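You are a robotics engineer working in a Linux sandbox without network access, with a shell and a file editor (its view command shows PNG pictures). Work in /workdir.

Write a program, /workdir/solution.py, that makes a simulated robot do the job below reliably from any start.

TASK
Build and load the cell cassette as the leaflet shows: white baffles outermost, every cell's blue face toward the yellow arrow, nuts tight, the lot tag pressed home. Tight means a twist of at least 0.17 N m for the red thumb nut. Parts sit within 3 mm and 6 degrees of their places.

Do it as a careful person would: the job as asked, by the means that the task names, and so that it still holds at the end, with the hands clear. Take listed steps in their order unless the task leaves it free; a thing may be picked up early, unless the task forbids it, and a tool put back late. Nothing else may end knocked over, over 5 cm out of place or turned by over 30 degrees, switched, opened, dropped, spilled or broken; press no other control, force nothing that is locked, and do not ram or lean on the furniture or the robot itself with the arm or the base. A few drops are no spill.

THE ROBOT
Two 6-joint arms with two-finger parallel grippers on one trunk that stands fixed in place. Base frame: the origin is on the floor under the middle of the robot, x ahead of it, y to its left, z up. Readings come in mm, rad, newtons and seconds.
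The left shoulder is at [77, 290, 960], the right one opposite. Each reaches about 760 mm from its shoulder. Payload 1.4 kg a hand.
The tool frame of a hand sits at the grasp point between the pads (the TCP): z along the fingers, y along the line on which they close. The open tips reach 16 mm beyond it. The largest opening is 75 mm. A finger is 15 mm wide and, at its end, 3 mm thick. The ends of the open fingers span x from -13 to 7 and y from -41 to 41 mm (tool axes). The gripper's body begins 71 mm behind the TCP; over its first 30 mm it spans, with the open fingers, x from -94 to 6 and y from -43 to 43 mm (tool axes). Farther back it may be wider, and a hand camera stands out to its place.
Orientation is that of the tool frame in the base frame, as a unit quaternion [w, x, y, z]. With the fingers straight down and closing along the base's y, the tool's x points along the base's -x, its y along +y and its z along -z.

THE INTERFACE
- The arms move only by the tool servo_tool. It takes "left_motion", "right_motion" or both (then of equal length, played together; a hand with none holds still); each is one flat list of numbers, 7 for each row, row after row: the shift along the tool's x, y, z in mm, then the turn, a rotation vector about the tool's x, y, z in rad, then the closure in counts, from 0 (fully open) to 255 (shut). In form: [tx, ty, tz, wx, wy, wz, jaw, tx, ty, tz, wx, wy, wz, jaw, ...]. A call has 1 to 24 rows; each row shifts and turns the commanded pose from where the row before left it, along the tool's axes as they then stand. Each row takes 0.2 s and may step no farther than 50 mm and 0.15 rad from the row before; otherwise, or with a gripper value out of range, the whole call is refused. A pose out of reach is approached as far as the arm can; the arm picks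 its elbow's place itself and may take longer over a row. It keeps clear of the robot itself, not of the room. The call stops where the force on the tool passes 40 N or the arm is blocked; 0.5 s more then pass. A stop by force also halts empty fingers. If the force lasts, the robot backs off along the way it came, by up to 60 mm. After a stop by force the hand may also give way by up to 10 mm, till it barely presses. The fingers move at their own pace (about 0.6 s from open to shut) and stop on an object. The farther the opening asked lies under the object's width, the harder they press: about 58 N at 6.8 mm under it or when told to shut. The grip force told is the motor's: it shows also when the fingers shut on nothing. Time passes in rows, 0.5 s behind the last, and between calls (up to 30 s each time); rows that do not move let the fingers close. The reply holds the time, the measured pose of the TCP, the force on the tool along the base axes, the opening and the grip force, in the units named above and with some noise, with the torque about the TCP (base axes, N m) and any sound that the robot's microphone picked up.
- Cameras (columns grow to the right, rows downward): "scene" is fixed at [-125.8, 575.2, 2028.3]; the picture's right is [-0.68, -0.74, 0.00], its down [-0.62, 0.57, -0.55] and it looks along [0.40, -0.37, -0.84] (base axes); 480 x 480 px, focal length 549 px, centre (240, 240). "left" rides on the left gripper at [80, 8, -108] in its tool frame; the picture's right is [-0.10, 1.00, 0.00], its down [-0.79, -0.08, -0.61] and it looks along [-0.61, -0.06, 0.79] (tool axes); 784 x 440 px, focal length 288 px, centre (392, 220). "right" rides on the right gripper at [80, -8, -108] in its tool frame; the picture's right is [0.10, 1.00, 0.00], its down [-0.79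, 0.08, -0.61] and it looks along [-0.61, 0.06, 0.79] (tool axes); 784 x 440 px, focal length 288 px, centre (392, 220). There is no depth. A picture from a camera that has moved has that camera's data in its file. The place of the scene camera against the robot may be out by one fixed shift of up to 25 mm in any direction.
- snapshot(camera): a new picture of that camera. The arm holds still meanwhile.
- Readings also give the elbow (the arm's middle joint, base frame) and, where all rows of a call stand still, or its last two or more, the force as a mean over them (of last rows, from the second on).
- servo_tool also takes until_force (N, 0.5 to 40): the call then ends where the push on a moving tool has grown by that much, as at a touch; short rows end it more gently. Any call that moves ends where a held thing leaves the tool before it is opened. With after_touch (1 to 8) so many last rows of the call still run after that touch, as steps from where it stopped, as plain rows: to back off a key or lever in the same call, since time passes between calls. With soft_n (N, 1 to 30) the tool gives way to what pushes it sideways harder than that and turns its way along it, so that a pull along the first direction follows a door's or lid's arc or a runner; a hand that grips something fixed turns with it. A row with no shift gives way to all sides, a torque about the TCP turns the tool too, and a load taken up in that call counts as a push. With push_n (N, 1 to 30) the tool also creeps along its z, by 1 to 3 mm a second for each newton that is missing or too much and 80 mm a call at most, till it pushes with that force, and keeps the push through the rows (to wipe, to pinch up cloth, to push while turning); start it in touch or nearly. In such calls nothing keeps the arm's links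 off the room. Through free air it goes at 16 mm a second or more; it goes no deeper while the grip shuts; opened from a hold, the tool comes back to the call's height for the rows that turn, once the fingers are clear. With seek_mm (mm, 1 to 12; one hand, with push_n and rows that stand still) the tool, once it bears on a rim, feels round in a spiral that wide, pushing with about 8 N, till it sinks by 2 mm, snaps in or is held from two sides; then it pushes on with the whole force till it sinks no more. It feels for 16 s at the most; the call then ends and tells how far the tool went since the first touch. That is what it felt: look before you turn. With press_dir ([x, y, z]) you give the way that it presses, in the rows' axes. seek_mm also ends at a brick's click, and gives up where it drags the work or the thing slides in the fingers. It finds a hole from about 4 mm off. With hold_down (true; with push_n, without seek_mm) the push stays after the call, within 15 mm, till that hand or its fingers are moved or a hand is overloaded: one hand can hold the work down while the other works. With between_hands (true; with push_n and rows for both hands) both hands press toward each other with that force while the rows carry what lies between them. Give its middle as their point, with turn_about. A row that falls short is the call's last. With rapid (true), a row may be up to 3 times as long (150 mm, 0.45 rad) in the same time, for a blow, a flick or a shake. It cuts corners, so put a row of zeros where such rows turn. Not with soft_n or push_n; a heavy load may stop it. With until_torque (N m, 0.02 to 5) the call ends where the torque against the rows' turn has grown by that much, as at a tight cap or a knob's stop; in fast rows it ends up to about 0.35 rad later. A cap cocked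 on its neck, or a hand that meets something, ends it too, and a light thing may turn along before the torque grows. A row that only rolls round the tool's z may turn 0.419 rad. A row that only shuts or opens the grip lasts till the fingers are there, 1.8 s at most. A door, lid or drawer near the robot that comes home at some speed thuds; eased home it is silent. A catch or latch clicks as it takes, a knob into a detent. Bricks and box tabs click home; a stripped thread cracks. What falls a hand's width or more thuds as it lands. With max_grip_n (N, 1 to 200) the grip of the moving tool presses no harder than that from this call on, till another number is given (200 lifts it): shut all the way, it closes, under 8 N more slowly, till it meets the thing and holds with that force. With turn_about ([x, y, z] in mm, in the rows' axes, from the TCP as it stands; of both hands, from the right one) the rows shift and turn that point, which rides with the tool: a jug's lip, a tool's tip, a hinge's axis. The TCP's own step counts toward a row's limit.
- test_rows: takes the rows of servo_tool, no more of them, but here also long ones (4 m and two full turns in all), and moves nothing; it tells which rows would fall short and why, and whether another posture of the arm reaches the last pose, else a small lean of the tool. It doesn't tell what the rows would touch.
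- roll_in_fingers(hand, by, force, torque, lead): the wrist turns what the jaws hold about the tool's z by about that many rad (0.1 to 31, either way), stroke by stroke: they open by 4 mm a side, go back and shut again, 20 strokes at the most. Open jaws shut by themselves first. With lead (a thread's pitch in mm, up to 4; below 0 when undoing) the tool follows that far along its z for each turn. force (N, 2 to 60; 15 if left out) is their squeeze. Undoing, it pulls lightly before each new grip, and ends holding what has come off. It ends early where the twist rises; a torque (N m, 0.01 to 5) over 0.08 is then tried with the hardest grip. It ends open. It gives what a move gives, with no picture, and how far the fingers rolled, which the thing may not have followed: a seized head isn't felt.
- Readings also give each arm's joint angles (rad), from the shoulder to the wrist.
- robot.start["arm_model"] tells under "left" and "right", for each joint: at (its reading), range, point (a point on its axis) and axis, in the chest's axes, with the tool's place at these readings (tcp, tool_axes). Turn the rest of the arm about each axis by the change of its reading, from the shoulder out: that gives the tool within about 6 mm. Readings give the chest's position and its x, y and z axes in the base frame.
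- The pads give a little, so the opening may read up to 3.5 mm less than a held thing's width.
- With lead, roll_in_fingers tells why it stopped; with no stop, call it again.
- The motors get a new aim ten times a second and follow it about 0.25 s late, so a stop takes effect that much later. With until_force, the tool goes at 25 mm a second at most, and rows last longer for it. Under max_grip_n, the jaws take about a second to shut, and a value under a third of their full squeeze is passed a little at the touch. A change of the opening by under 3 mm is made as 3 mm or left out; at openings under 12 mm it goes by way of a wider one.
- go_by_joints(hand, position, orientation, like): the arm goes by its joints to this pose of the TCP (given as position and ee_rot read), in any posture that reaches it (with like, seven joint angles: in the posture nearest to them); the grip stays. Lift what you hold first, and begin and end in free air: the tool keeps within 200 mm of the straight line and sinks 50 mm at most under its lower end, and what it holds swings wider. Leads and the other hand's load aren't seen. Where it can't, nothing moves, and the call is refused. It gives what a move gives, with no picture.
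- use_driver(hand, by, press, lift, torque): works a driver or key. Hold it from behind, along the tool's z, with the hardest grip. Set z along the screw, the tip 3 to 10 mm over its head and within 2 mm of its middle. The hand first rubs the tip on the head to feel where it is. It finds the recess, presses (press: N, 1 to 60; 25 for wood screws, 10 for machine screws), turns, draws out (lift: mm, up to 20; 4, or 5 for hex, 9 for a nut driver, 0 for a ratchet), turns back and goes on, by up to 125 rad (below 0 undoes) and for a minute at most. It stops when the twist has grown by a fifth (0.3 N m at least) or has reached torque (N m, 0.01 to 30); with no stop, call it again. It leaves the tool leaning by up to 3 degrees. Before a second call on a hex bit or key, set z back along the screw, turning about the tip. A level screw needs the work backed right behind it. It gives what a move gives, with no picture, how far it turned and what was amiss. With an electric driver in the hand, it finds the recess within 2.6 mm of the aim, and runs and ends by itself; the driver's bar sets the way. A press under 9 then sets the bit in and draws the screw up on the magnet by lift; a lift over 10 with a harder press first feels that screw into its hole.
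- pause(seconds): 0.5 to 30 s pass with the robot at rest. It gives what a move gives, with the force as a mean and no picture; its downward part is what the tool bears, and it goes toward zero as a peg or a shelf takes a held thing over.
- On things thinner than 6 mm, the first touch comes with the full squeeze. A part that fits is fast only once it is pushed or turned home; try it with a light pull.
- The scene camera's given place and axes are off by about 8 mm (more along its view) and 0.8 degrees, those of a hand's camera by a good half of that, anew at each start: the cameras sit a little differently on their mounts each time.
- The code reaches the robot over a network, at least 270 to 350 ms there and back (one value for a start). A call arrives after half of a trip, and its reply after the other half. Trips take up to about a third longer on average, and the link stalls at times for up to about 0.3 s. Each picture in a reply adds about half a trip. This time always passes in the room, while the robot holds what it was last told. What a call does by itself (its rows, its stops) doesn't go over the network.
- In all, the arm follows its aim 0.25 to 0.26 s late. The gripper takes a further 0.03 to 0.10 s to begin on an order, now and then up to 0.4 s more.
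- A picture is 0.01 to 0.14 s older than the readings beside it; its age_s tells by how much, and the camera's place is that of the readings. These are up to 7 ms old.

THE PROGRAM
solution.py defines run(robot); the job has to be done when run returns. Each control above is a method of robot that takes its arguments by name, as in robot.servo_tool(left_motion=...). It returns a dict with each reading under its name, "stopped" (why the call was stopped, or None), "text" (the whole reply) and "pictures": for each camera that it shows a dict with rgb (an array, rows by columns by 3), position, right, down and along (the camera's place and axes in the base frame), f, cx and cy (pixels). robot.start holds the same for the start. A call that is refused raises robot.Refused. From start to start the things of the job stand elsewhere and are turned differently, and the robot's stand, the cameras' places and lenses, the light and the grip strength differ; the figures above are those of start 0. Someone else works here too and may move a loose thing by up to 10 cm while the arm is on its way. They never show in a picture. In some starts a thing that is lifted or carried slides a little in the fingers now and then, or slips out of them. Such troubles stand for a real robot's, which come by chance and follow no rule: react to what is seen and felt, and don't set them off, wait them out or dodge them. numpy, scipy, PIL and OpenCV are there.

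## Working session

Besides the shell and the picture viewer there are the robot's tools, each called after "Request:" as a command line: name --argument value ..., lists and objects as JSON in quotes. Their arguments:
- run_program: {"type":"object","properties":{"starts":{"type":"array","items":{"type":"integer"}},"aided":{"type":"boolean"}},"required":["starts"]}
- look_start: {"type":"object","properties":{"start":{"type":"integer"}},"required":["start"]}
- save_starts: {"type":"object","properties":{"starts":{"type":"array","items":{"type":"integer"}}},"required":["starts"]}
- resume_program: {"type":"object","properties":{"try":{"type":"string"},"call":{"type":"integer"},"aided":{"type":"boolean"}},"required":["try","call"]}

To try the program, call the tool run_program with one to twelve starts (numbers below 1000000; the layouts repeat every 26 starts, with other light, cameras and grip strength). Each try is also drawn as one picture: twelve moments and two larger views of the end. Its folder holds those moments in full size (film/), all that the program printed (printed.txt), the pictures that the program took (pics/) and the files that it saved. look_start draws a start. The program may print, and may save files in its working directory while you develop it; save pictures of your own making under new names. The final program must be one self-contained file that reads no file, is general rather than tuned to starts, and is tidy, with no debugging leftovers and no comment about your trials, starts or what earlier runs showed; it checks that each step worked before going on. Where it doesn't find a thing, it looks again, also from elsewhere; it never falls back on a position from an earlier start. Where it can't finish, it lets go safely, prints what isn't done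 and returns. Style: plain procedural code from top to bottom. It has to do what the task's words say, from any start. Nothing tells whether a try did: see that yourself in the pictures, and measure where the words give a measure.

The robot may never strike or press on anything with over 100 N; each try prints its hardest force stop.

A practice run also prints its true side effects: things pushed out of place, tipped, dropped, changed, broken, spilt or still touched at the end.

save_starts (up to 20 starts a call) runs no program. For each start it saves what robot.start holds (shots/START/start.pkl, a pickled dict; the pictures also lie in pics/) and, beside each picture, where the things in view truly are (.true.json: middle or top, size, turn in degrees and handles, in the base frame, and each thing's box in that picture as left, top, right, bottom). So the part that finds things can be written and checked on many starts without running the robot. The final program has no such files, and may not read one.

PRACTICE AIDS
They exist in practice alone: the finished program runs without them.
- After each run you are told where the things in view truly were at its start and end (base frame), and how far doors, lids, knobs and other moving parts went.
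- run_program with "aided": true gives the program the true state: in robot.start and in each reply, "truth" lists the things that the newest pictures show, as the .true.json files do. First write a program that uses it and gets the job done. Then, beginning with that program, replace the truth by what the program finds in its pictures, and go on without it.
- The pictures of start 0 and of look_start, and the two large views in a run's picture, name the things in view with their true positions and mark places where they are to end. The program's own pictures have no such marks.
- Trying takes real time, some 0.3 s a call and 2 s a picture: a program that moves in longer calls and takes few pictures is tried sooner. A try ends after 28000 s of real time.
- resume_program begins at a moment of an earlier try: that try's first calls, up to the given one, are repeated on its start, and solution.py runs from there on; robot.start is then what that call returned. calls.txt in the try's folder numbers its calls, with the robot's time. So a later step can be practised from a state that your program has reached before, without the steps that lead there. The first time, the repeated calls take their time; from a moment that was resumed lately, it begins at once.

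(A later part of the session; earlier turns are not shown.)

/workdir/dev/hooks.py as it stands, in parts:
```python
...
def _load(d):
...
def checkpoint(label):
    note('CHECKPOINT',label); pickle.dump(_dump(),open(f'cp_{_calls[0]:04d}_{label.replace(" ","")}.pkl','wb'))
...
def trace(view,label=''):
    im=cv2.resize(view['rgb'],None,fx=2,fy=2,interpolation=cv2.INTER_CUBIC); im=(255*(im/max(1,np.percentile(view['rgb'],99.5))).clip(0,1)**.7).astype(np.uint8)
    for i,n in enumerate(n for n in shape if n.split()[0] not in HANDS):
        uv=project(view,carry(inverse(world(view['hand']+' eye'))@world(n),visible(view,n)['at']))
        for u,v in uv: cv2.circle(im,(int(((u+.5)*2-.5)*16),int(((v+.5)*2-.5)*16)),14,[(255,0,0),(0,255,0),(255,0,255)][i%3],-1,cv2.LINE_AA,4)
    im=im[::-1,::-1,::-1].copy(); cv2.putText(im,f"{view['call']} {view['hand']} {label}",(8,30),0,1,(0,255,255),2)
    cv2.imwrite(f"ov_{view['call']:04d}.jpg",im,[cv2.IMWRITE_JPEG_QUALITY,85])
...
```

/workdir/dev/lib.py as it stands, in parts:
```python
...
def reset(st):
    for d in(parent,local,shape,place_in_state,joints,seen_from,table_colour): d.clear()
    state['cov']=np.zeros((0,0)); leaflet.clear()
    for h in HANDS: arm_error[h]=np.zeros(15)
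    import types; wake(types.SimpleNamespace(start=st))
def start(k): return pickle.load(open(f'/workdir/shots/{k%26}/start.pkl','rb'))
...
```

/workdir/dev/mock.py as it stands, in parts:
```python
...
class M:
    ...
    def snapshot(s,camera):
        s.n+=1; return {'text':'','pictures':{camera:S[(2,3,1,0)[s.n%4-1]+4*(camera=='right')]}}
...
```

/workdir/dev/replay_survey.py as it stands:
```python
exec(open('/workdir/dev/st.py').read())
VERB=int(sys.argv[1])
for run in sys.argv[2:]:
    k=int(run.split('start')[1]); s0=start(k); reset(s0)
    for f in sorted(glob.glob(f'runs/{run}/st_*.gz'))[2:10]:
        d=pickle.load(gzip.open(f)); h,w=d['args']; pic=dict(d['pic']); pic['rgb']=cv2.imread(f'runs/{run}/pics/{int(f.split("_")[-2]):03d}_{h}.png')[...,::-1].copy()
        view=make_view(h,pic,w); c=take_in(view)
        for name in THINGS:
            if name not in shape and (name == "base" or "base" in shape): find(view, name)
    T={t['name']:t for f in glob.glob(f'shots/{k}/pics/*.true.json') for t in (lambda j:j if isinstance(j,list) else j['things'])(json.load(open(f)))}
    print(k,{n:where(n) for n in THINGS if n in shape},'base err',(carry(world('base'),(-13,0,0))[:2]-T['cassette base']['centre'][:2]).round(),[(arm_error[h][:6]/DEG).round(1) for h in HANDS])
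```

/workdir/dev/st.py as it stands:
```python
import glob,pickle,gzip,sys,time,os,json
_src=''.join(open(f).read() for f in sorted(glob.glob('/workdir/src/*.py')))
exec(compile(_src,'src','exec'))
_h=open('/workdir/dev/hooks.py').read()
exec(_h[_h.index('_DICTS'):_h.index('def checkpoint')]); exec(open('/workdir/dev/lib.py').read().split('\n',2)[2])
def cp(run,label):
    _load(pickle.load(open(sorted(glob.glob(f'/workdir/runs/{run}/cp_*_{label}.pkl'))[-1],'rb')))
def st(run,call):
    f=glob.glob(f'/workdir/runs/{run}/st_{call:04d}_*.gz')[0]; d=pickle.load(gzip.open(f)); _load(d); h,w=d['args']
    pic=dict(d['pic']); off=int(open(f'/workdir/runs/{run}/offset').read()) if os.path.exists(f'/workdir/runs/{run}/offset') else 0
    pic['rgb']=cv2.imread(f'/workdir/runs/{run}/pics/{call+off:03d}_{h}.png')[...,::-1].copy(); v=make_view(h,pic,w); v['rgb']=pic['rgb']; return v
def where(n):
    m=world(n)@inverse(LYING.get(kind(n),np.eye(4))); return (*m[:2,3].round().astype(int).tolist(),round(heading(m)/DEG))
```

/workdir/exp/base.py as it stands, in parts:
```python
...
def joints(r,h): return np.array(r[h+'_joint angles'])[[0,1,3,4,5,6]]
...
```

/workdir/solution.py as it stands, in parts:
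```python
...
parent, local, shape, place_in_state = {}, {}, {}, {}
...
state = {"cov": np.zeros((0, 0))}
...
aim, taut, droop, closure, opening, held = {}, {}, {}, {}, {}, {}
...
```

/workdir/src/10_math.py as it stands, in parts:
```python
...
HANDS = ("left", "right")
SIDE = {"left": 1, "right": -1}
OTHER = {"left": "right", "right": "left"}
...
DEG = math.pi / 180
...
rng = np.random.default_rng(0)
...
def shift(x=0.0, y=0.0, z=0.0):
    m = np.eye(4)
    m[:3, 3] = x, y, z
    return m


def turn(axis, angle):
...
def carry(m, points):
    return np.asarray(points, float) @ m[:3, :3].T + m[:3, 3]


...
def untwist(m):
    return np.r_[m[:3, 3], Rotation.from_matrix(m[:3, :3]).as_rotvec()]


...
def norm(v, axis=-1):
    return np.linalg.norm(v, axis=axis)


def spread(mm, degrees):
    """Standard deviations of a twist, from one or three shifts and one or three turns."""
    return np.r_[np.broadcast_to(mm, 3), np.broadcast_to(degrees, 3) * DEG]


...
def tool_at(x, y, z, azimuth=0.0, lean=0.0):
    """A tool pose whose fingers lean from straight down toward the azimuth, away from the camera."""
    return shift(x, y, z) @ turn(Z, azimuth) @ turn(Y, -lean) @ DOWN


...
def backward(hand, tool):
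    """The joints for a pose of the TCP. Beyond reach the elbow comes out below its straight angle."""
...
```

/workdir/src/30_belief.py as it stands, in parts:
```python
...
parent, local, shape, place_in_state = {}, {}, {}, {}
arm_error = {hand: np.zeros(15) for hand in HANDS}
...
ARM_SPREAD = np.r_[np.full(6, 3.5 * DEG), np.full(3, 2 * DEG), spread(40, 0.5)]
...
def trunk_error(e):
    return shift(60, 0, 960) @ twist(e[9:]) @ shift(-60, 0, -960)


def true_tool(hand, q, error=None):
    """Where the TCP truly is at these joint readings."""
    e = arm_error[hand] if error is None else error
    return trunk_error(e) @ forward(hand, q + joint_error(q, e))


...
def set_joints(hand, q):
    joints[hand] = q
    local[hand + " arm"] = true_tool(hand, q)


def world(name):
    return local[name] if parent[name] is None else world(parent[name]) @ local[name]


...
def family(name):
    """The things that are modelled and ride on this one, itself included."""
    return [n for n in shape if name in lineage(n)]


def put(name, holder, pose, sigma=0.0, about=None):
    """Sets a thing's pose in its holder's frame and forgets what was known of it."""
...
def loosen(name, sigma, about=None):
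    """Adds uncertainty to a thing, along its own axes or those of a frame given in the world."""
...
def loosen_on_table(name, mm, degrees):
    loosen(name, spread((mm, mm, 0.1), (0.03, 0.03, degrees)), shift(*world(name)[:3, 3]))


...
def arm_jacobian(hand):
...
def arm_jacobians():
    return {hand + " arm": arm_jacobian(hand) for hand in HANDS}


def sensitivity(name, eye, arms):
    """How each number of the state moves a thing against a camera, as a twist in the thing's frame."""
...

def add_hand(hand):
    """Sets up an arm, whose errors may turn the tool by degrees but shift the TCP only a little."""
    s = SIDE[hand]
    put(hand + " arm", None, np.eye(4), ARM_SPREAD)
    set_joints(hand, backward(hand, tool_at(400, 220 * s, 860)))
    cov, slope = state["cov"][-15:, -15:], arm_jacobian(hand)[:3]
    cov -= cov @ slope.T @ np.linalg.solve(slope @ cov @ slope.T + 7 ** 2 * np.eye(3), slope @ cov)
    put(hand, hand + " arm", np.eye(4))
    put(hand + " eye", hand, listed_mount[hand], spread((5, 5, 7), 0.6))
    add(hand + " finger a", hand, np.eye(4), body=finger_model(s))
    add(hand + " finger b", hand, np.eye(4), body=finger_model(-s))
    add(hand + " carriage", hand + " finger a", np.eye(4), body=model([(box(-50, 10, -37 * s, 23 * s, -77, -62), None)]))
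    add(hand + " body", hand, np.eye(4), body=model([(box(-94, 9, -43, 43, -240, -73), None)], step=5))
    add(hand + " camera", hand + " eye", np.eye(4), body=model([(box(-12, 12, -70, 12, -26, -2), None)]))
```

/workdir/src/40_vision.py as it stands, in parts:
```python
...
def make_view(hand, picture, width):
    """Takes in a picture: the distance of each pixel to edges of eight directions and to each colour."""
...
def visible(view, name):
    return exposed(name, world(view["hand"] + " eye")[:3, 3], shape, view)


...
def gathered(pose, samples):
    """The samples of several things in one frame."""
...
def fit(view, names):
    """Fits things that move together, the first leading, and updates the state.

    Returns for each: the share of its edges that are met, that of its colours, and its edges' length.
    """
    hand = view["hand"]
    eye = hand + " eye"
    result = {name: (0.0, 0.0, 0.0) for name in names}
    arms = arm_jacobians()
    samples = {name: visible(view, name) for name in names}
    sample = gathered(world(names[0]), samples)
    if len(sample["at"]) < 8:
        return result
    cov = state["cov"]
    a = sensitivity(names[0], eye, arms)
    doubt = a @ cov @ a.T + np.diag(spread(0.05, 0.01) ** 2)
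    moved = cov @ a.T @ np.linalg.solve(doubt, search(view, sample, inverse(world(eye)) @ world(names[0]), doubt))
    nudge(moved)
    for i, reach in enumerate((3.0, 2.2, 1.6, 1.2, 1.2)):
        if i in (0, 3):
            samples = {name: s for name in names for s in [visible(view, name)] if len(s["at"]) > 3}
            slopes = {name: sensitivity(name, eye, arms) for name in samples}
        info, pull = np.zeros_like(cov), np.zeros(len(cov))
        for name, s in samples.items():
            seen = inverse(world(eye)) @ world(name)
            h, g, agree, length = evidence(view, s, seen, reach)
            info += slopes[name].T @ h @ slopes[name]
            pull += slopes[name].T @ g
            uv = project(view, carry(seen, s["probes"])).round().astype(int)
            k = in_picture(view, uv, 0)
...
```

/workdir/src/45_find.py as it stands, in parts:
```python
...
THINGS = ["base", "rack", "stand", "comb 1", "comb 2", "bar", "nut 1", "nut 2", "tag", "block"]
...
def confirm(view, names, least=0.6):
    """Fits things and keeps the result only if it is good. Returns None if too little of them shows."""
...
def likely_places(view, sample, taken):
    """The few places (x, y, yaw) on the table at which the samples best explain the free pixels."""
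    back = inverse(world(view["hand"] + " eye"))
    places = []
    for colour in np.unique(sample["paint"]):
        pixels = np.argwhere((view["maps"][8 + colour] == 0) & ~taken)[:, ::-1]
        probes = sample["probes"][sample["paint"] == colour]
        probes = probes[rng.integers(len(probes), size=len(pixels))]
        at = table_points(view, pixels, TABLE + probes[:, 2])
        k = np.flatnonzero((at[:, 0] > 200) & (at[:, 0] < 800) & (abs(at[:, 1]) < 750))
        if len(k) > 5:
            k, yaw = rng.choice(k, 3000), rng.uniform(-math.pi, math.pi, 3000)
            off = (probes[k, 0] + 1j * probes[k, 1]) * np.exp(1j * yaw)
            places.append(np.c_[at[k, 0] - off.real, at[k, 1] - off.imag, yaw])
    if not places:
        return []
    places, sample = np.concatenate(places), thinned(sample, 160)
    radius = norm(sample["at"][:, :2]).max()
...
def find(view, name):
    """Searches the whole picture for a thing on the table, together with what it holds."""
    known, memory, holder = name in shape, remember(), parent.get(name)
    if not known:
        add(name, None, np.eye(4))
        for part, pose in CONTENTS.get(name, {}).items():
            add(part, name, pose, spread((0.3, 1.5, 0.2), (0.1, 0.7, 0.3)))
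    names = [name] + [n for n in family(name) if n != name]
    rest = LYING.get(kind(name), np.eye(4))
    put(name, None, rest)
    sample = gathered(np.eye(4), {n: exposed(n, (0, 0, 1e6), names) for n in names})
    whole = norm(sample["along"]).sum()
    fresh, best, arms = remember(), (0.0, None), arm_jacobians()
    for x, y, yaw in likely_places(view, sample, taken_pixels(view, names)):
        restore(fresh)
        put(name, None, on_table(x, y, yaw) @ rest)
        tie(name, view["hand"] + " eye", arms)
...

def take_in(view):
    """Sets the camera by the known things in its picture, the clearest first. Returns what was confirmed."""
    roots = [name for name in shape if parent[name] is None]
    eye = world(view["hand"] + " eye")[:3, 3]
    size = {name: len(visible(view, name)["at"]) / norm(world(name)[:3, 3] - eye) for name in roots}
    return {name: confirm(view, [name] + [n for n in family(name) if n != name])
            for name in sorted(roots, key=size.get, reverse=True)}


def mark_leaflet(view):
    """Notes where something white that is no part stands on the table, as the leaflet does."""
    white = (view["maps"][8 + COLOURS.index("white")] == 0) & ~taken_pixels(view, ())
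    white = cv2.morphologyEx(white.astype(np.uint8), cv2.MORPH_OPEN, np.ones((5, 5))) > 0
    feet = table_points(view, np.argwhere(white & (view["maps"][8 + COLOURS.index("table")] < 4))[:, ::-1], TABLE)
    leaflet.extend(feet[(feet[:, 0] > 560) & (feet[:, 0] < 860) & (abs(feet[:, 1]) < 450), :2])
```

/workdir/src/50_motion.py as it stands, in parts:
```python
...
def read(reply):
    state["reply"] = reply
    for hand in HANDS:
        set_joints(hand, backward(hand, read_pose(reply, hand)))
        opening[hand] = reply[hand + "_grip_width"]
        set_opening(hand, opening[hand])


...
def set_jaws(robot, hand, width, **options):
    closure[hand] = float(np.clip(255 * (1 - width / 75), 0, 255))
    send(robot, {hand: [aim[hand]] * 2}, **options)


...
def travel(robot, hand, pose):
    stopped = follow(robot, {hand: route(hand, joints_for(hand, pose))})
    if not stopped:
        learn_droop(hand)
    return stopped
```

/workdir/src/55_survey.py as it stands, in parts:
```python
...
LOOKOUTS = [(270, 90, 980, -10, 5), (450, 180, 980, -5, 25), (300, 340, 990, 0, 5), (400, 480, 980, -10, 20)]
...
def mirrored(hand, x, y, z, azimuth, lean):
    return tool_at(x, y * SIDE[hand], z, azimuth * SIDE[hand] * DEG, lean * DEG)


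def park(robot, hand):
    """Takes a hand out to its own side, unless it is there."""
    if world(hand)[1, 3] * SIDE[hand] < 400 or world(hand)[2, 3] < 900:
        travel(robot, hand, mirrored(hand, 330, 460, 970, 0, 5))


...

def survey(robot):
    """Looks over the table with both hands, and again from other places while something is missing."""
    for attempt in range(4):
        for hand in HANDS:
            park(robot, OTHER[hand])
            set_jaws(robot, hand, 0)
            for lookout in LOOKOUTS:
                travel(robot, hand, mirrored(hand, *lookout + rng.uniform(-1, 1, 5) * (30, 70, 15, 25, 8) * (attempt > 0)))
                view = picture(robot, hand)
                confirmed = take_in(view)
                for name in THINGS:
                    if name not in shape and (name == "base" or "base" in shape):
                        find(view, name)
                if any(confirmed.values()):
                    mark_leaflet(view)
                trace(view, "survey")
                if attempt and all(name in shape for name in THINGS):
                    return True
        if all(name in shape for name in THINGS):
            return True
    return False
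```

View /workdir/start0/pics/000_scene.png

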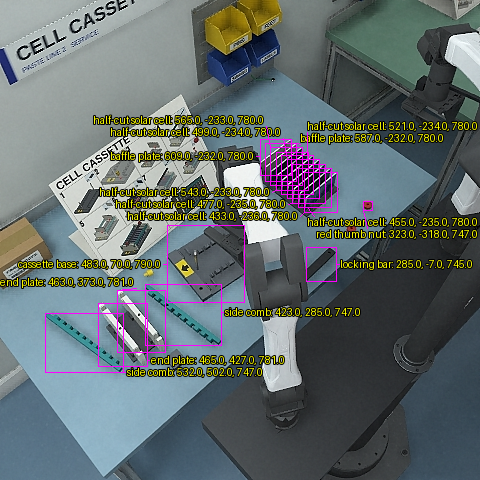

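View /workdir/v/top0.png

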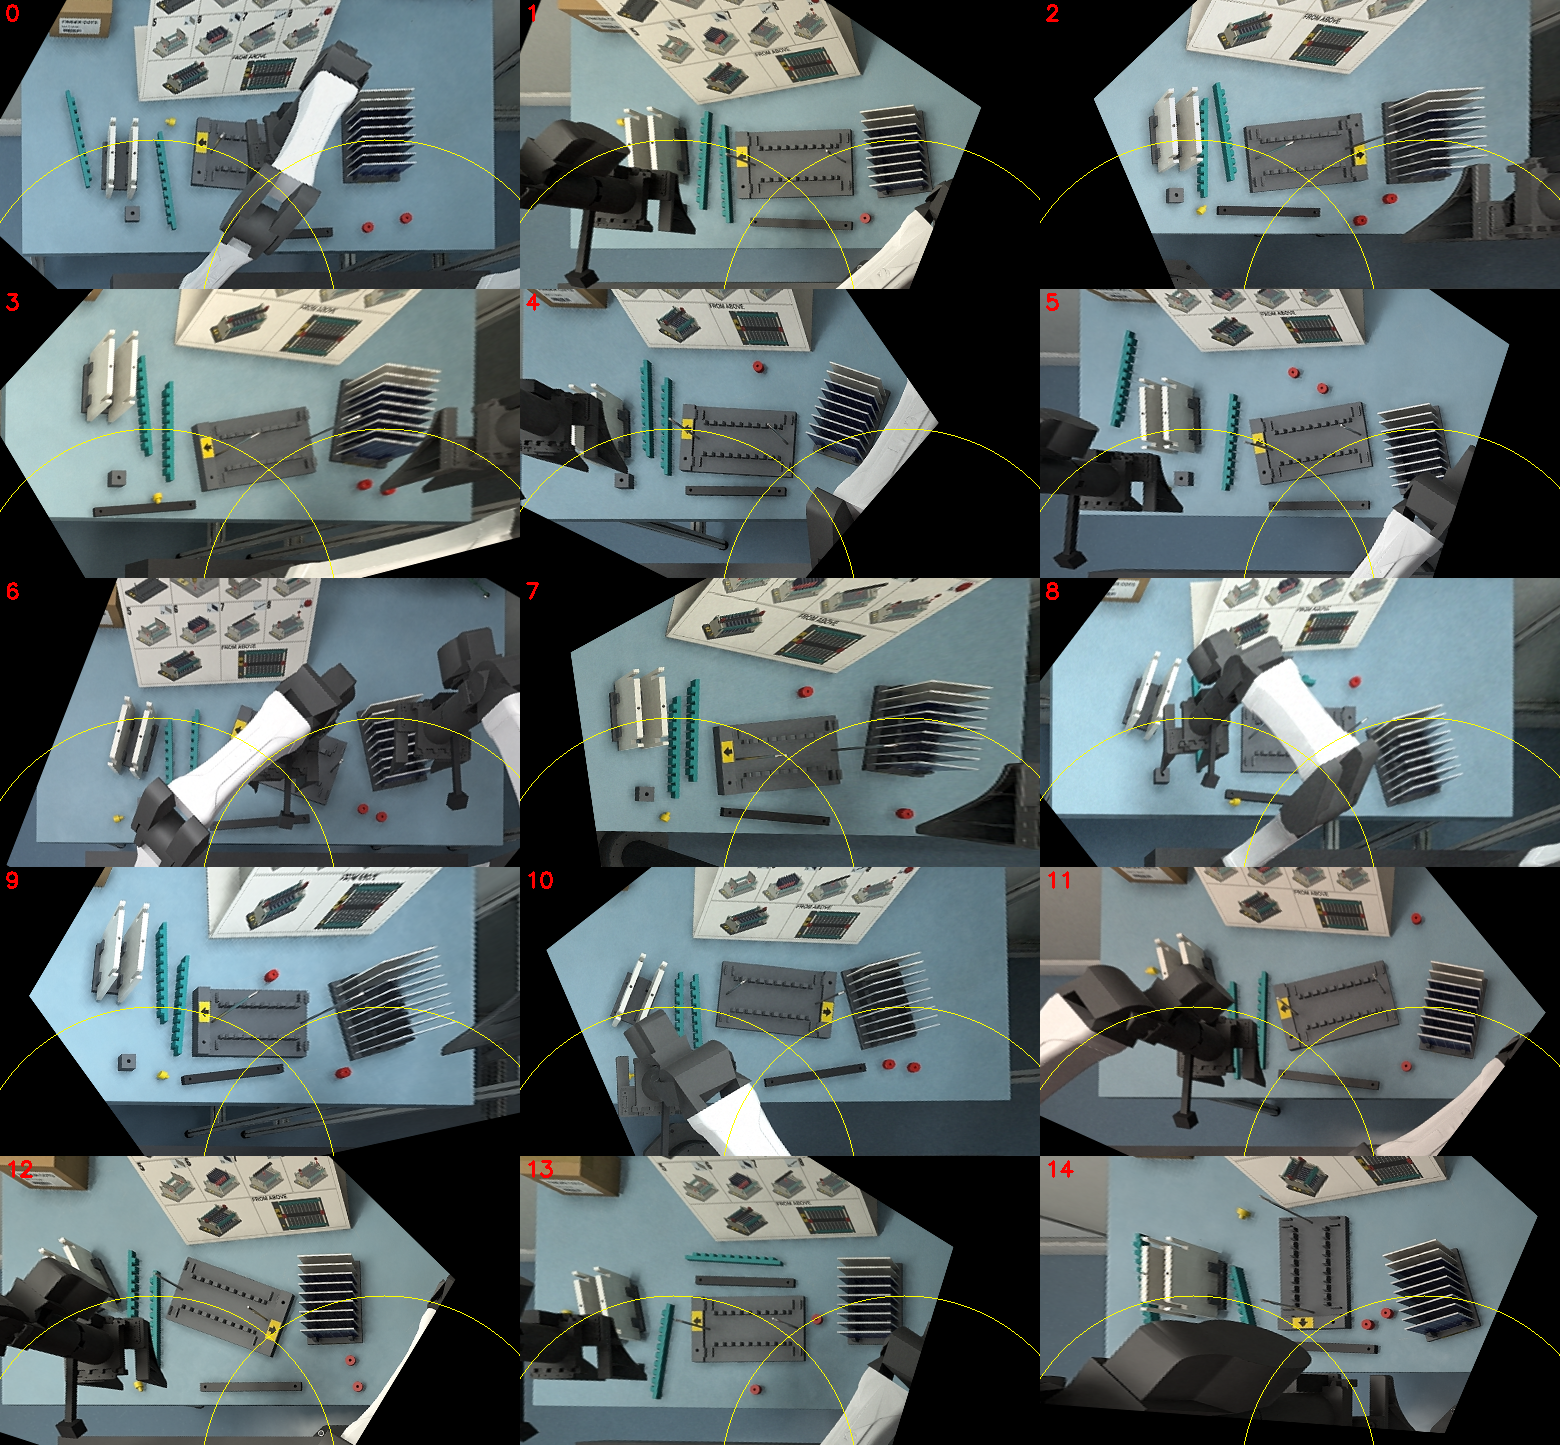

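View /workdir/v/top1.png

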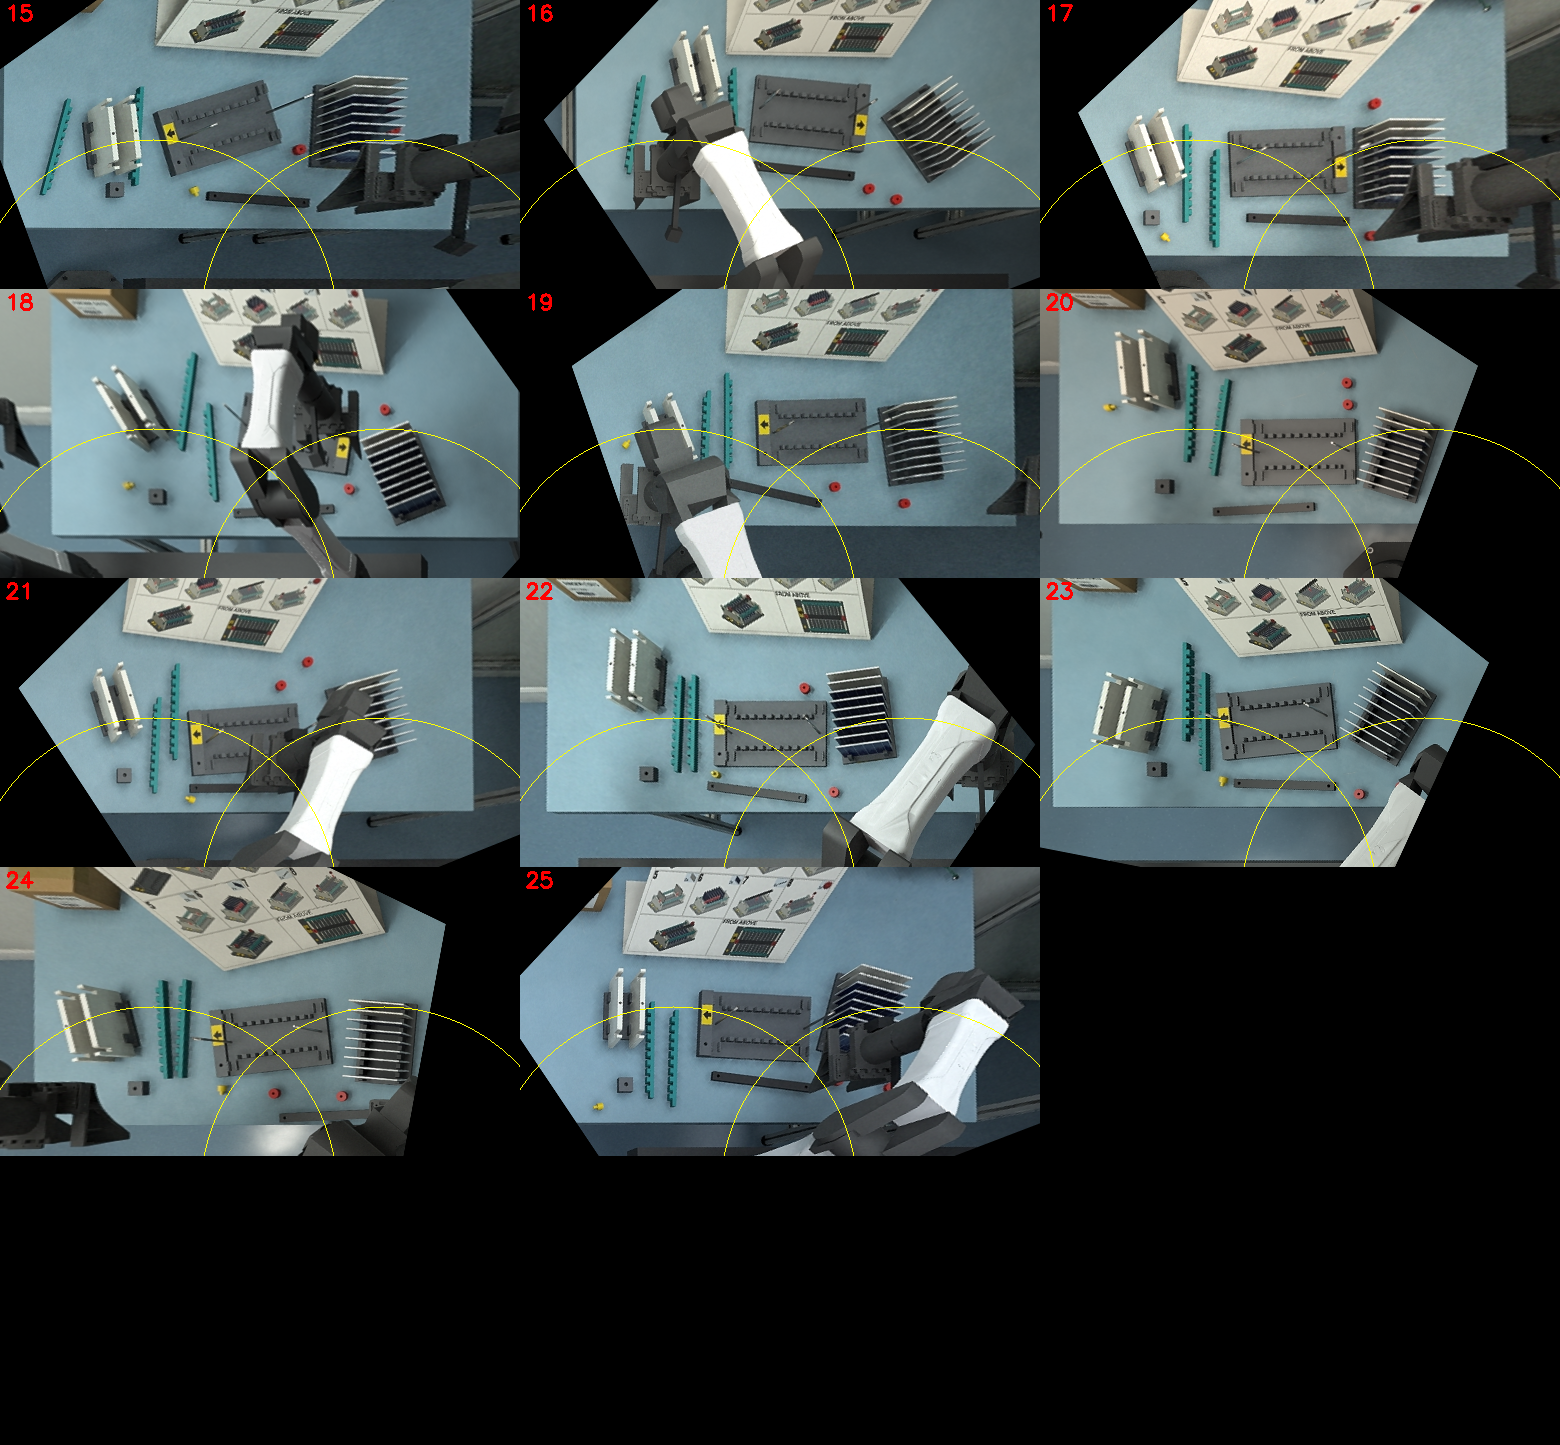

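```bash
cd /workdir && python - <<'E'
import re
s=open('dev/st.py').read()
a=s.index('def st(run,call)'); b=s.index('def where')
s=s[:a]+'''def rgb_of(run,call):
    snaps=[int(l.split()[0]) for l in open(f'/workdir/runs/{run}/calls.txt') if 'snapshot' in l]
    pics=sorted((f for f in glob.glob(f'/workdir/runs/{run}/pics/*.png') if not f.split('/')[-1].startswith('000')),key=lambda f:int(f.split('/')[-1].split('_')[0]))
    mine=sorted(int(f.split('_')[-2]) for f in glob.glob(f'/workdir/runs/{run}/st_*.gz')); mine=[m for m in mine if m]
    k=len(pics)-len(mine)
    return cv2.imread(pics[mine.index(call)+max(k,0)*(len(snaps)>len(mine))])[...,::-1].copy()
def st(run,call):
    f=glob.glob(f'/workdir/runs/{run}/st_{call:04d}_*.gz')[0]; d=pickle.load(gzip.open(f)); _load(d); h,w=d['args']
    pic=dict(d['pic']); pic['rgb']=rgb_of(run,call); v=make_view(h,pic,w); v['rgb']=pic['rgb']; return v
'''+s[b:]
open('dev/st.py','w').write(s)
s=open('dev/replay_survey.py').read()
s=s.replace('''cv2.imread(f'runs/{run}/pics/{int(f.split("_")[-2]):03d}_{h}.png')[...,::-1].copy()''','''rgb_of(run,int(f.split("_")[-2]))''')
open('dev/replay_survey.py','w').write(s)
E
time python dev/replay_survey.py 0 013_start{0,1,2,3}
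```

```text
0 {} base err [-496.  -70.] [array([0., 0., 0., 0., 0., 0.]), array([0., 0., 0., 0., 0., 0.])]
1 {} base err [-473.   27.] [array([0., 0., 0., 0., 0., 0.]), array([0., 0., 0., 0., 0., 0.])]
2 {} base err [-511.  -40.] [array([0., 0., 0., 0., 0., 0.]), array([0., 0., 0., 0., 0., 0.])]
3 {} base err [-483.  -71.] [array([0., 0., 0., 0., 0., 0.]), array([0., 0., 0., 0., 0., 0.])]
real	1m24.404s
user	1m48.596s
sys	0m0.719s
```

```bash
cd /workdir && cat runs/013_start0/pics/003_left.json; python - <<'E'
s=open('dev/st.py').read()
a=s.index('def rgb_of'); b=s.index('def st(run')
s=s[:a]+'''_J={}
def rgb_of(run,pic):
    if run not in _J: _J[run]=[(f,json.load(open(f))) for f in sorted(glob.glob(f'/workdir/runs/{run}/pics/*t.json'))]
    f=min(_J[run],key=lambda fj:norm(np.array(fj[1]['position'])-pic['position'])+100*norm(np.array(fj[1]['along'])-pic['along']))[0]
    return cv2.imread(f[:-4]+'png')[...,::-1].copy()
'''+s[b:].replace('rgb_of(run,call)','rgb_of(run,pic)')
open('dev/st.py','w').write(s)
s=open('dev/replay_survey.py').read()
s=s.replace('''rgb_of(run,int(f.split("_")[-2]))''','rgb_of(run,pic)')
open('dev/replay_survey.py','w').write(s)
E
export OMP_NUM_THREADS=1 OPENBLAS_NUM_THREADS=1; time (python dev/replay_survey.py 0 013_start{0,1} & python dev/replay_survey.py 0 013_start{2,3}; wait)
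```

```text
{"position": [184.1, 112.8, 1080.8], "right": [0.2657, 0.964, 0.012], "down": [0.706, -0.203, 0.6785], "along": [0.6565, -0.1719, -0.7344], "f": 288.2, "cx": 392.0, "cy": 220.0, "age_s": 0.047}0 {'base': (438, 41, -99), 'rack': (455, -252, -3), 'stand': (443, 386, 84), 'comb 1': (396, 275, 4), 'comb 2': (521, 485, -172), 'bar': (237, -9, 89), 'nut 1': (253, -327, 101), 'nut 2': (238, -228, -171), 'tag': (545, 245, -108), 'block': (318, 365, -94)} base err [-42. -16.] [array([ 4.3, -1.2,  2.4,  4.4, -0.3,  5. ]), array([ 5. , -5.6, -0.2,  7.5,  0.8,  5.3])]
1 {'base': (470, -34, -88), 'rack': (498, -286, 8), 'stand': (498, 302, 95), 'comb 1': (443, 156, 3), 'comb 2': (477, 210, -3), 'bar': (318, -37, -92), 'nut 1': (333, -201, 69), 'nut 2': (353, -349, 48), 'tag': (572, 411, -110), 'block': (349, 276, 0)} base err [10.  6.] [array([ 0.1,  0.9,  3. , -1.5,  1. , -2. ]), array([ 0.4,  0.3,  4.2, -1.6, -0.2, -0.9])]
2 {'base': (495, 57, 97), 'rack': (535, -236, 5), 'stand': (526, 390, 95), 'comb 1': (545, 248, -170), 'comb 2': (503, 304, 1), 'bar': (348, 131, -90), 'nut 1': (387, -174, -140), 'nut 2': (330, -100, 151), 'tag': (344, 305, 140), 'block': (381, 373, -179)} base err [-1.  4.] [array([-0.9, -0.7,  1.3,  3. ,  2.8,  2.3]), array([ 1.1,  0.1,  2.1,  0.1, -0.3,  1.7])]
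3 {'base': (479, 64, -79), 'rack': (547, -205, -7), 'stand': (624, 470, 88), 'comb 1': (580, 361, 6), 'comb 2': (516, 298, 2), 'bar': (322, 353, -85), 'nut 1': (390, -204, 53), 'nut 2': (377, -264, -45), 'tag': (351, 323, -5), 'block': (395, 426, 90)} base err [7. 6.] [array([-0.4,  0.2,  0.1,  0.9, -0.8, -0.6]), array([ 0.1,  0.6,  0.8, -3.7, -1.7, -4.5])]
real	0m39.547s
user	1m6.119s
sys	0m0.654s
```

```bash
cd /workdir && cat > /tmp/t.py <<'E'
exec(open('/workdir/dev/st.py').read())
run='013_start0'; k=0; reset(start(k))
def sh():
    o=[]
    for h in HANDS:
        T=tool_at(400,220*SIDE[h],860); q=backward(h,T); P=true_tool(h,q); o.append(np.r_[P[:3,3]-T[:3,3],Rotation.from_matrix(P[:3,:3]@T[:3,:3].T).as_rotvec()/DEG].round(1))
        j=joints[h]; joints[h]=q; A=local[h+' arm']; local[h+' arm']=P; J=arm_jacobian(h); joints[h]=j; local[h+' arm']=A; p=place_in_state[h+' arm']; o.append(np.sqrt(np.diag(J@state['cov'][p,p]@J.T))[:3].round(1))
    return o
print(sh())
for f in sorted(glob.glob(f'runs/{run}/st_*.gz'))[2:10]:
    d=pickle.load(gzip.open(f)); h,w=d['args']; pic=dict(d['pic']); pic['rgb']=rgb_of(run,pic)
    view=make_view(h,pic,w); c=take_in(view); print(h,'in',*sh())
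    for name in THINGS:
        if name not in shape and (name == "base" or "base" in shape):
            if find(view, name): print('  ',name,where(name),*sh())
print(arm_error)
E
python /tmp/t.py
```

```text
[array([ 0.,  0., -0., -0., -0.,  0.]), array([6.9, 6.9, 6.9]), array([ 0., -0., -0.,  0., -0.,  0.]), array([6.9, 6.9, 6.9])]
left in [ 0.  0. -0. -0. -0.  0.] [6.9 6.9 6.9] [ 0. -0. -0.  0. -0.  0.] [6.9 6.9 6.9]
   base (482, 22, -100) [-1.  -0.2  3.8 -0.4  5.7  0.1] [6.9 6.9 4.6] [ 0. -0. -0.  0. -0.  0.] [6.9 6.9 6.9]
   rack (416, -281, -12) [-8.1  2.4  1.6  0.9  5.5 -9. ] [6.3 7.  4.5] [ 0. -0. -0.  0. -0.  0.] [6.9 6.9 6.9]
   stand (503, 353, 74) [-10.8   3.2   0.2   0.8   5.2  -9.1] [5.8 7.  4.4] [ 0. -0. -0.  0. -0.  0.] [6.9 6.9 6.9]
   comb 1 (431, 258, -4) [-11.8   5.    0.5   0.9   5.2  -7.7] [5.7 7.  4.3] [ 0. -0. -0.  0. -0.  0.] [6.9 6.9 6.9]
   bar (232, 2, -100) [-12.4   5.6   0.1   0.8   5.1  -8. ] [5.7 7.  4.3] [ 0. -0. -0.  0. -0.  0.] [6.9 6.9 6.9]
   nut 1 (201, -312, 87) [-12.4   5.6   0.2   0.8   5.1  -8. ] [5.7 7.  4.3] [ 0. -0. -0.  0. -0.  0.] [6.9 6.9 6.9]
   nut 2 (200, -213, -23) [-12.4   5.7   0.2   0.8   5.1  -8. ] [5.7 7.  4.3] [ 0. -0. -0.  0. -0.  0.] [6.9 6.9 6.9]
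   tag (575, 197, -123) [-11.4   5.1  -0.1   0.8   5.   -9.6] [5.4 6.6 4.3] [ 0. -0. -0.  0. -0.  0.] [6.9 6.9 6.9]
   block (376, 354, -104) [-11.2   5.1   0.    0.8   5.   -9.6] [5.4 6.6 4.3] [ 0. -0. -0.  0. -0.  0.] [6.9 6.9 6.9]
left in [-28.7  14.4   0.9   1.2   5.7   0.2] [3.5 2.5 1.9] [ 0. -0. -0.  0. -0.  0.] [6.9 6.9 6.9]
   comb 2 (524, 499, -172) [-28.7  14.2   1.2   1.3   5.6   0.2] [3.5 2.5 1.9] [ 0. -0. -0.  0. -0.  0.] [6.9 6.9 6.9]
left in [-34.3  12.7   1.9   0.9   5.4   2.1] [2.3 1.5 1.5] [ 0. -0. -0.  0. -0.  0.] [6.9 6.9 6.9]
left in [-33.2  13.4   0.8   1.1   5.6   2.4] [2.1 1.3 1.2] [ 0. -0. -0.  0. -0.  0.] [6.9 6.9 6.9]
right in [-31.   13.5   0.8   1.    5.8   2.9] [2.  1.2 1.2] [-20.1   4.4   9.1  -1.3   0.7   0.7] [3.3 2.4 3.7]
right in [-31.1  13.4   0.8   1.    5.8   3. ] [2.  1.2 1.2] [-22.5   5.2   0.7  -2.3   1.9   0.8] [2.9 1.9 1.5]
right in [-30.5  13.    0.7   1.1   5.8   3.1] [1.9 1.1 1.2] [-17.5   4.7   0.7  -3.    1.5   0.9] [2.6 1.6 1.3]
right in [-30.7  12.9   0.7   1.1   5.8   3.1] [1.9 1.1 1.2] [-17.6   4.2  -1.2  -2.9   1.5   1. ] [2.6 1.6 1.2]
{'left': array([ 0.04, -0.  ,  0.01,  0.09, -0.  ,  0.1 , -0.  ,  0.  ,  0.02, -1.85, 27.  , -0.33, -0.  ,  0.  , -0.  ]), 'right': array([  0.  ,  -0.01,  -0.14,   0.19,   0.03,  -0.01,   0.04,   0.  ,   0.  , -18.69,   8.73, -44.5 ,  -0.01,  -0.  ,   0.  ])}
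```

```bash
cd /workdir && python - <<'E'
s=open('src/40_vision.py').read()
s=s.replace("""    arms = arm_jacobians()
    samples = {name: visible(view, name) for name in names}
    sample = gathered(world(names[0]), samples)
""","""    sample = gathered(world(names[0]), {name: visible(view, name) for name in names})
""").replace("a = sensitivity(names[0], eye, arms)","a = sensitivity(names[0], eye, arm_jacobians())").replace("""            slopes = {name: sensitivity""","""            arms = arm_jacobians()
            slopes = {name: sensitivity""")
open('src/40_vision.py','w').write(s)
E
python /tmp/t.py
```

```text
[array([ 0.,  0., -0., -0., -0.,  0.]), array([6.9, 6.9, 6.9]), array([ 0., -0., -0.,  0., -0.,  0.]), array([6.9, 6.9, 6.9])]
left in [ 0.  0. -0. -0. -0.  0.] [6.9 6.9 6.9] [ 0. -0. -0.  0. -0.  0.] [6.9 6.9 6.9]
   base (476, 20, -101) [-0.6 -0.8  4.5 -0.3  5.9 -1.5] [6.9 6.9 4.4] [ 0. -0. -0.  0. -0.  0.] [6.9 6.9 6.9]
   rack (475, -282, -6) [-0.5 -1.4  3.1  0.4  6.  -3.4] [6.9 6.9 4.5] [ 0. -0. -0.  0. -0.  0.] [6.9 6.9 6.9]
   stand (507, 355, -101) [-0.6 -1.5  1.4  0.3  5.7 -3.7] [6.9 6.9 4.5] [ 0. -0. -0.  0. -0.  0.] [6.9 6.9 6.9]
   comb 1 (450, 246, 0) [-0.6 -1.5  1.2  0.3  5.7 -3.8] [6.9 6.9 4.5] [ 0. -0. -0.  0. -0.  0.] [6.9 6.9 6.9]
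   bar (271, -25, -96) [-0.6 -1.5  1.   0.3  5.6 -3.8] [6.9 6.9 4.5] [ 0. -0. -0.  0. -0.  0.] [6.9 6.9 6.9]
   nut 1 (254, -246, -103) [-0.6 -1.5  0.8  0.3  5.6 -3.8] [6.9 6.9 4.5] [ 0. -0. -0.  0. -0.  0.] [6.9 6.9 6.9]
   nut 2 (261, -347, 97) [-0.7 -1.6  0.7  0.3  5.6 -3.9] [6.9 6.8 4.4] [ 0. -0. -0.  0. -0.  0.] [6.9 6.9 6.9]
   tag (597, 193, -118) [-0.7 -3.   0.2  0.3  5.5 -5.5] [6.5 6.6 4.4] [ 0. -0. -0.  0. -0.  0.] [6.9 6.9 6.9]
left in [-0.7 -3.   0.2  0.3  5.5 -5.5] [6.5 6.6 4.4] [ 0. -0. -0.  0. -0.  0.] [6.9 6.9 6.9]
left in [ 6.9 -0.9  5.   0.6  6.1 -0.4] [4.4 3.7 3.4] [ 0. -0. -0.  0. -0.  0.] [6.9 6.9 6.9]
   comb 2 (577, 483, -172) [ 6.8 -1.3  4.9  0.6  6.1 -0.3] [4.4 3.7 3.4] [ 0. -0. -0.  0. -0.  0.] [6.9 6.9 6.9]
   block (370, 363, 85) [ 6.8 -1.3  4.9  0.6  6.1 -0.3] [4.4 3.7 3.4] [ 0. -0. -0.  0. -0.  0.] [6.9 6.9 6.9]
left in [17.  -7.1  5.7  0.7  6.  -2.4] [3.4 3.4 1.4] [ 0. -0. -0.  0. -0.  0.] [6.9 6.9 6.9]
right in [19.7 -2.3  5.5  1.   5.7 -2.2] [3.1 2.5 1.4] [-24.6 -18.1   7.7  -2.9   1.   -5.1] [3.6 3.7 3.6]
right in [20.6 -3.4  5.3  1.1  5.7 -2.7] [2.9 2.4 1.4] [-22.3 -13.8   4.8  -3.    1.6  -5.6] [3.3 2.6 1.3]
right in [23.3 -6.4  4.9  1.   5.7 -2.8] [2.7 2.  1.4] [-18.2 -19.    3.3  -3.3   1.4  -5.6] [2.7 2.1 1.2]
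right in [23.4 -6.8  4.9  1.   5.7 -2.9] [2.7 2.  1.4] [-18.4 -19.8   2.2  -3.2   1.4  -5.5] [2.7 2.1 1.1]
{'left': array([ 0.1 , -0.02,  0.13,  0.  , -0.02,  0.05,  0.02, -0.01, -0.01, 70.35, 20.18, 17.02,  0.01, -0.01, -0.01]), 'right': array([ -0.11,  -0.  ,  -0.  ,   0.04,   0.05,  -0.02,   0.02,   0.  ,   0.01, -16.28,  29.41,  -5.11,  -0.  ,  -0.01,  -0.  ])}
```

```bash
cd /workdir && python - <<'E'
s=open('src/30_belief.py').read()
a=s.index('def add_hand(hand)'); b=s.index('    put(hand, hand + " arm", np.eye(4))')
s=s[:a]+'''def usual_joints(hand):
    return backward(hand, tool_at(400, 220 * SIDE[hand], 860))


def doubt_arm(hand, share):
    """An arm's errors may turn the tool by degrees, but they shift the TCP only a little."""
    put(hand + " arm", None, np.eye(4), share * ARM_SPREAD)
    set_joints(hand, usual_joints(hand))
    part = place_in_state[hand + " arm"]
    cov, slope = state["cov"][part, part], arm_jacobian(hand)[:3]
    cov -= cov @ slope.T @ np.linalg.solve(slope @ cov @ slope.T + (7 * share) ** 2 * np.eye(3), slope @ cov)


def recentre():
    """Shifts and turns all that is known so that both TCPs are about where the robot reads them."""
    believed = np.array([true_tool(hand, usual_joints(hand))[:3, 3] for hand in HANDS])
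    dx, dy, _ = believed[0] - believed[1]
    move = shift(400) @ turn(Z, math.atan2(dx, dy)) @ shift(*-believed.mean(0)[:2])
    for hand in HANDS:
        e = arm_error[hand]
        arm_error[hand] = np.r_[e[:9], untwist(shift(-60, 0, -960) @ move @ trunk_error(e) @ shift(60, 0, 960))]
        doubt_arm(hand, 0.4)
    for name in shape:
        if parent[name] is None:
            put(name, None, move @ local[name])
            loosen_on_table(name, 8, 2)


def add_hand(hand):
    s = SIDE[hand]
    doubt_arm(hand, 1.0)
'''+s[b:]
open('src/30_belief.py','w').write(s)
s=open('src/45_find.py').read()
a=s.index('def take_in'); b=s.index('def mark_leaflet')
s=s[:a]+'''def with_contents(name):
    return [name] + [n for n in family(name) if n != name]


def take_in(view):
    """Sets the camera by the known things in its picture, the clearest first. Returns what was confirmed."""
    roots = [name for name in shape if parent[name] is None]
    eye = world(view["hand"] + " eye")[:3, 3]
    roots.sort(key=lambda name: -len(visible(view, name)["at"]) / norm(world(name)[:3, 3] - eye))
    for _ in range(3):
        confirmed = {name: confirm(view, with_contents(name), 0.75) for name in roots}
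        if any(confirmed.values()) or False not in confirmed.values():
            break
        loosen(view["hand"], spread(10, 2))
    return confirmed


'''+s[b:]
s=s.replace("names = [name] + [n for n in family(name) if n != name]\n    rest","names = with_contents(name)\n    rest")
s=s.replace("(at[:, 0] > 200)","(at[:, 0] > 150)")
open('src/45_find.py','w').write(s)
s=open('src/55_survey.py').read()
a=s.index('def survey')
s=s[:a]+'''def find_missing(view):
    take_in(view)
    for name in THINGS:
        if name not in shape and (name == "base" or "base" in shape):
            find(view, name)


def review(shots):
    """Fits the pictures once more, now that the errors of the arms are roughly known."""
    recentre()
    for shot in shots:
        view = make_view(*shot)
        if any(take_in(view).values()):
            mark_leaflet(view)
        trace(view, "review")


def survey(robot):
    """Looks over the table with both hands, and again from other places while something is missing."""
    shots = []
    for attempt, hand in itertools.product(range(4), HANDS):
        park(robot, OTHER[hand])
        set_jaws(robot, hand, 0)
        for lookout in LOOKOUTS:
            travel(robot, hand, mirrored(hand, *lookout + rng.uniform(-1, 1, 5) * (30, 70, 15, 25, 8) * (attempt > 0)))
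            shots.append((hand, robot.snapshot(camera=hand)["pictures"][hand], opening[hand]))
            find_missing(make_view(*shots[-1]))
            if len(shots) >= 2 * len(LOOKOUTS) and all(name in shape for name in THINGS):
                review(shots)
                read(state["reply"])
                return
    raise RuntimeError("not found: " + ", ".join(name for name in THINGS if name not in shape))
'''
open('src/55_survey.py','w').write(s)
s=open('dev/lib.py').read()
s+='def trace(*a): pass\ndef checkpoint(*a): pass\n'
open('dev/lib.py','w').write(s)
open('dev/replay_survey.py','w').write('''exec(open('/workdir/dev/st.py').read())
VERB=int(sys.argv[1])
for run in sys.argv[2:]:
    k=int(run.split('start')[1]); s0=start(k); reset(s0); shots=[]
    for f in sorted(glob.glob(f'runs/{run}/st_*.gz'))[2:10]:
        d=pickle.load(gzip.open(f)); h,w=d['args']; pic=dict(d['pic']); pic['rgb']=rgb_of(run,pic); shots.append((h,pic,w))
        find_missing(make_view(h,pic,w))
    review(shots)
    T={t['name']:t for f in glob.glob(f'shots/{k%26}/pics/*.true.json') for t in (lambda j:j if isinstance(j,list) else j['things'])(json.load(open(f)))}
    print(k,{n:where(n) for n in THINGS if n in shape},'base err',(carry(world('base'),(-13,0,0))[:2]-T['cassette base']['centre'][:2]).round(),[(arm_error[h][:9]/DEG).round(1) for h in HANDS])
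''')
E
export OMP_NUM_THREADS=1 OPENBLAS_NUM_THREADS=1; time (python dev/replay_survey.py 0 013_start{0,1} & python dev/replay_survey.py 0 013_start{2,3}; wait)
```

```text
0 {'base': (484, 54, -97), 'rack': (519, -238, 1), 'stand': (470, 398, -93), 'comb 1': (428, 283, 7), 'comb 2': (540, 499, -169), 'bar': (286, -7, -88), 'nut 1': (319, -320, 14), 'nut 2': (298, -224, -169), 'tag': (578, 263, -104), 'block': (346, 369, -1)} base err [ 2. -4.] [array([ 4.6, -0.9,  2.3,  4.3, -0.1,  4.8,  0.1, -0.1, -0.2]), array([-2.9,  0.2, -1.8,  3.3,  2.8, -0.9,  0.2,  0.1,  0.2])]
1 {'base': (463, -41, -88), 'rack': (487, -293, 7), 'stand': (493, 294, 95), 'comb 1': (437, 149, 3), 'comb 2': (471, 203, -4), 'bar': (310, -42, -93), 'nut 1': (323, -206, -113), 'nut 2': (341, -354, 75), 'tag': (567, 406, -142), 'block': (344, 270, -90)} base err [ 2. -1.] [array([ 0.5,  0.9,  2.5, -0.8,  0.8, -2.1,  0.2, -0. , -0. ]), array([-0.3,  0.6,  0.5,  2. , -0.3, -0.8,  0.7,  0. , -0.1])]
2 {'base': (494, 51, 96), 'rack': (528, -244, 4), 'stand': (534, 383, -86), 'comb 1': (550, 241, -171), 'comb 2': (509, 298, 0), 'bar': (349, 129, 89), 'nut 1': (380, -177, 70), 'nut 2': (325, -101, 32), 'tag': (350, 303, 139), 'block': (389, 369, -91)} base err [-2. -2.] [array([ 1.7, -0. ,  1.5,  2.5,  2.8,  2.7,  0.3,  0. ,  0.1]), array([-0.6,  0.7, -2.1,  3.8, -0.4,  1.9,  0.4,  0.1,  0.2])]
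3 {'base': (473, 56, -81), 'rack': (535, -213, 172), 'stand': (626, 459, -93), 'comb 1': (579, 352, 5), 'comb 2': (515, 289, 0), 'bar': (322, 348, -86), 'nut 1': (378, -209, 51), 'nut 2': (365, -269, 142), 'tag': (350, 319, -9), 'block': (396, 420, -91)} base err [ 1. -2.] [array([-0.6,  0.4,  1. , -0. , -0.9, -0.2,  0.5, -0.1, -0.1]), array([ 0.2,  0.7, -2.5, -0.6, -1.7, -4.4,  0.1, -0. , -0.3])]
real	0m54.719s
user	1m35.178s
sys	0m1.324s
```

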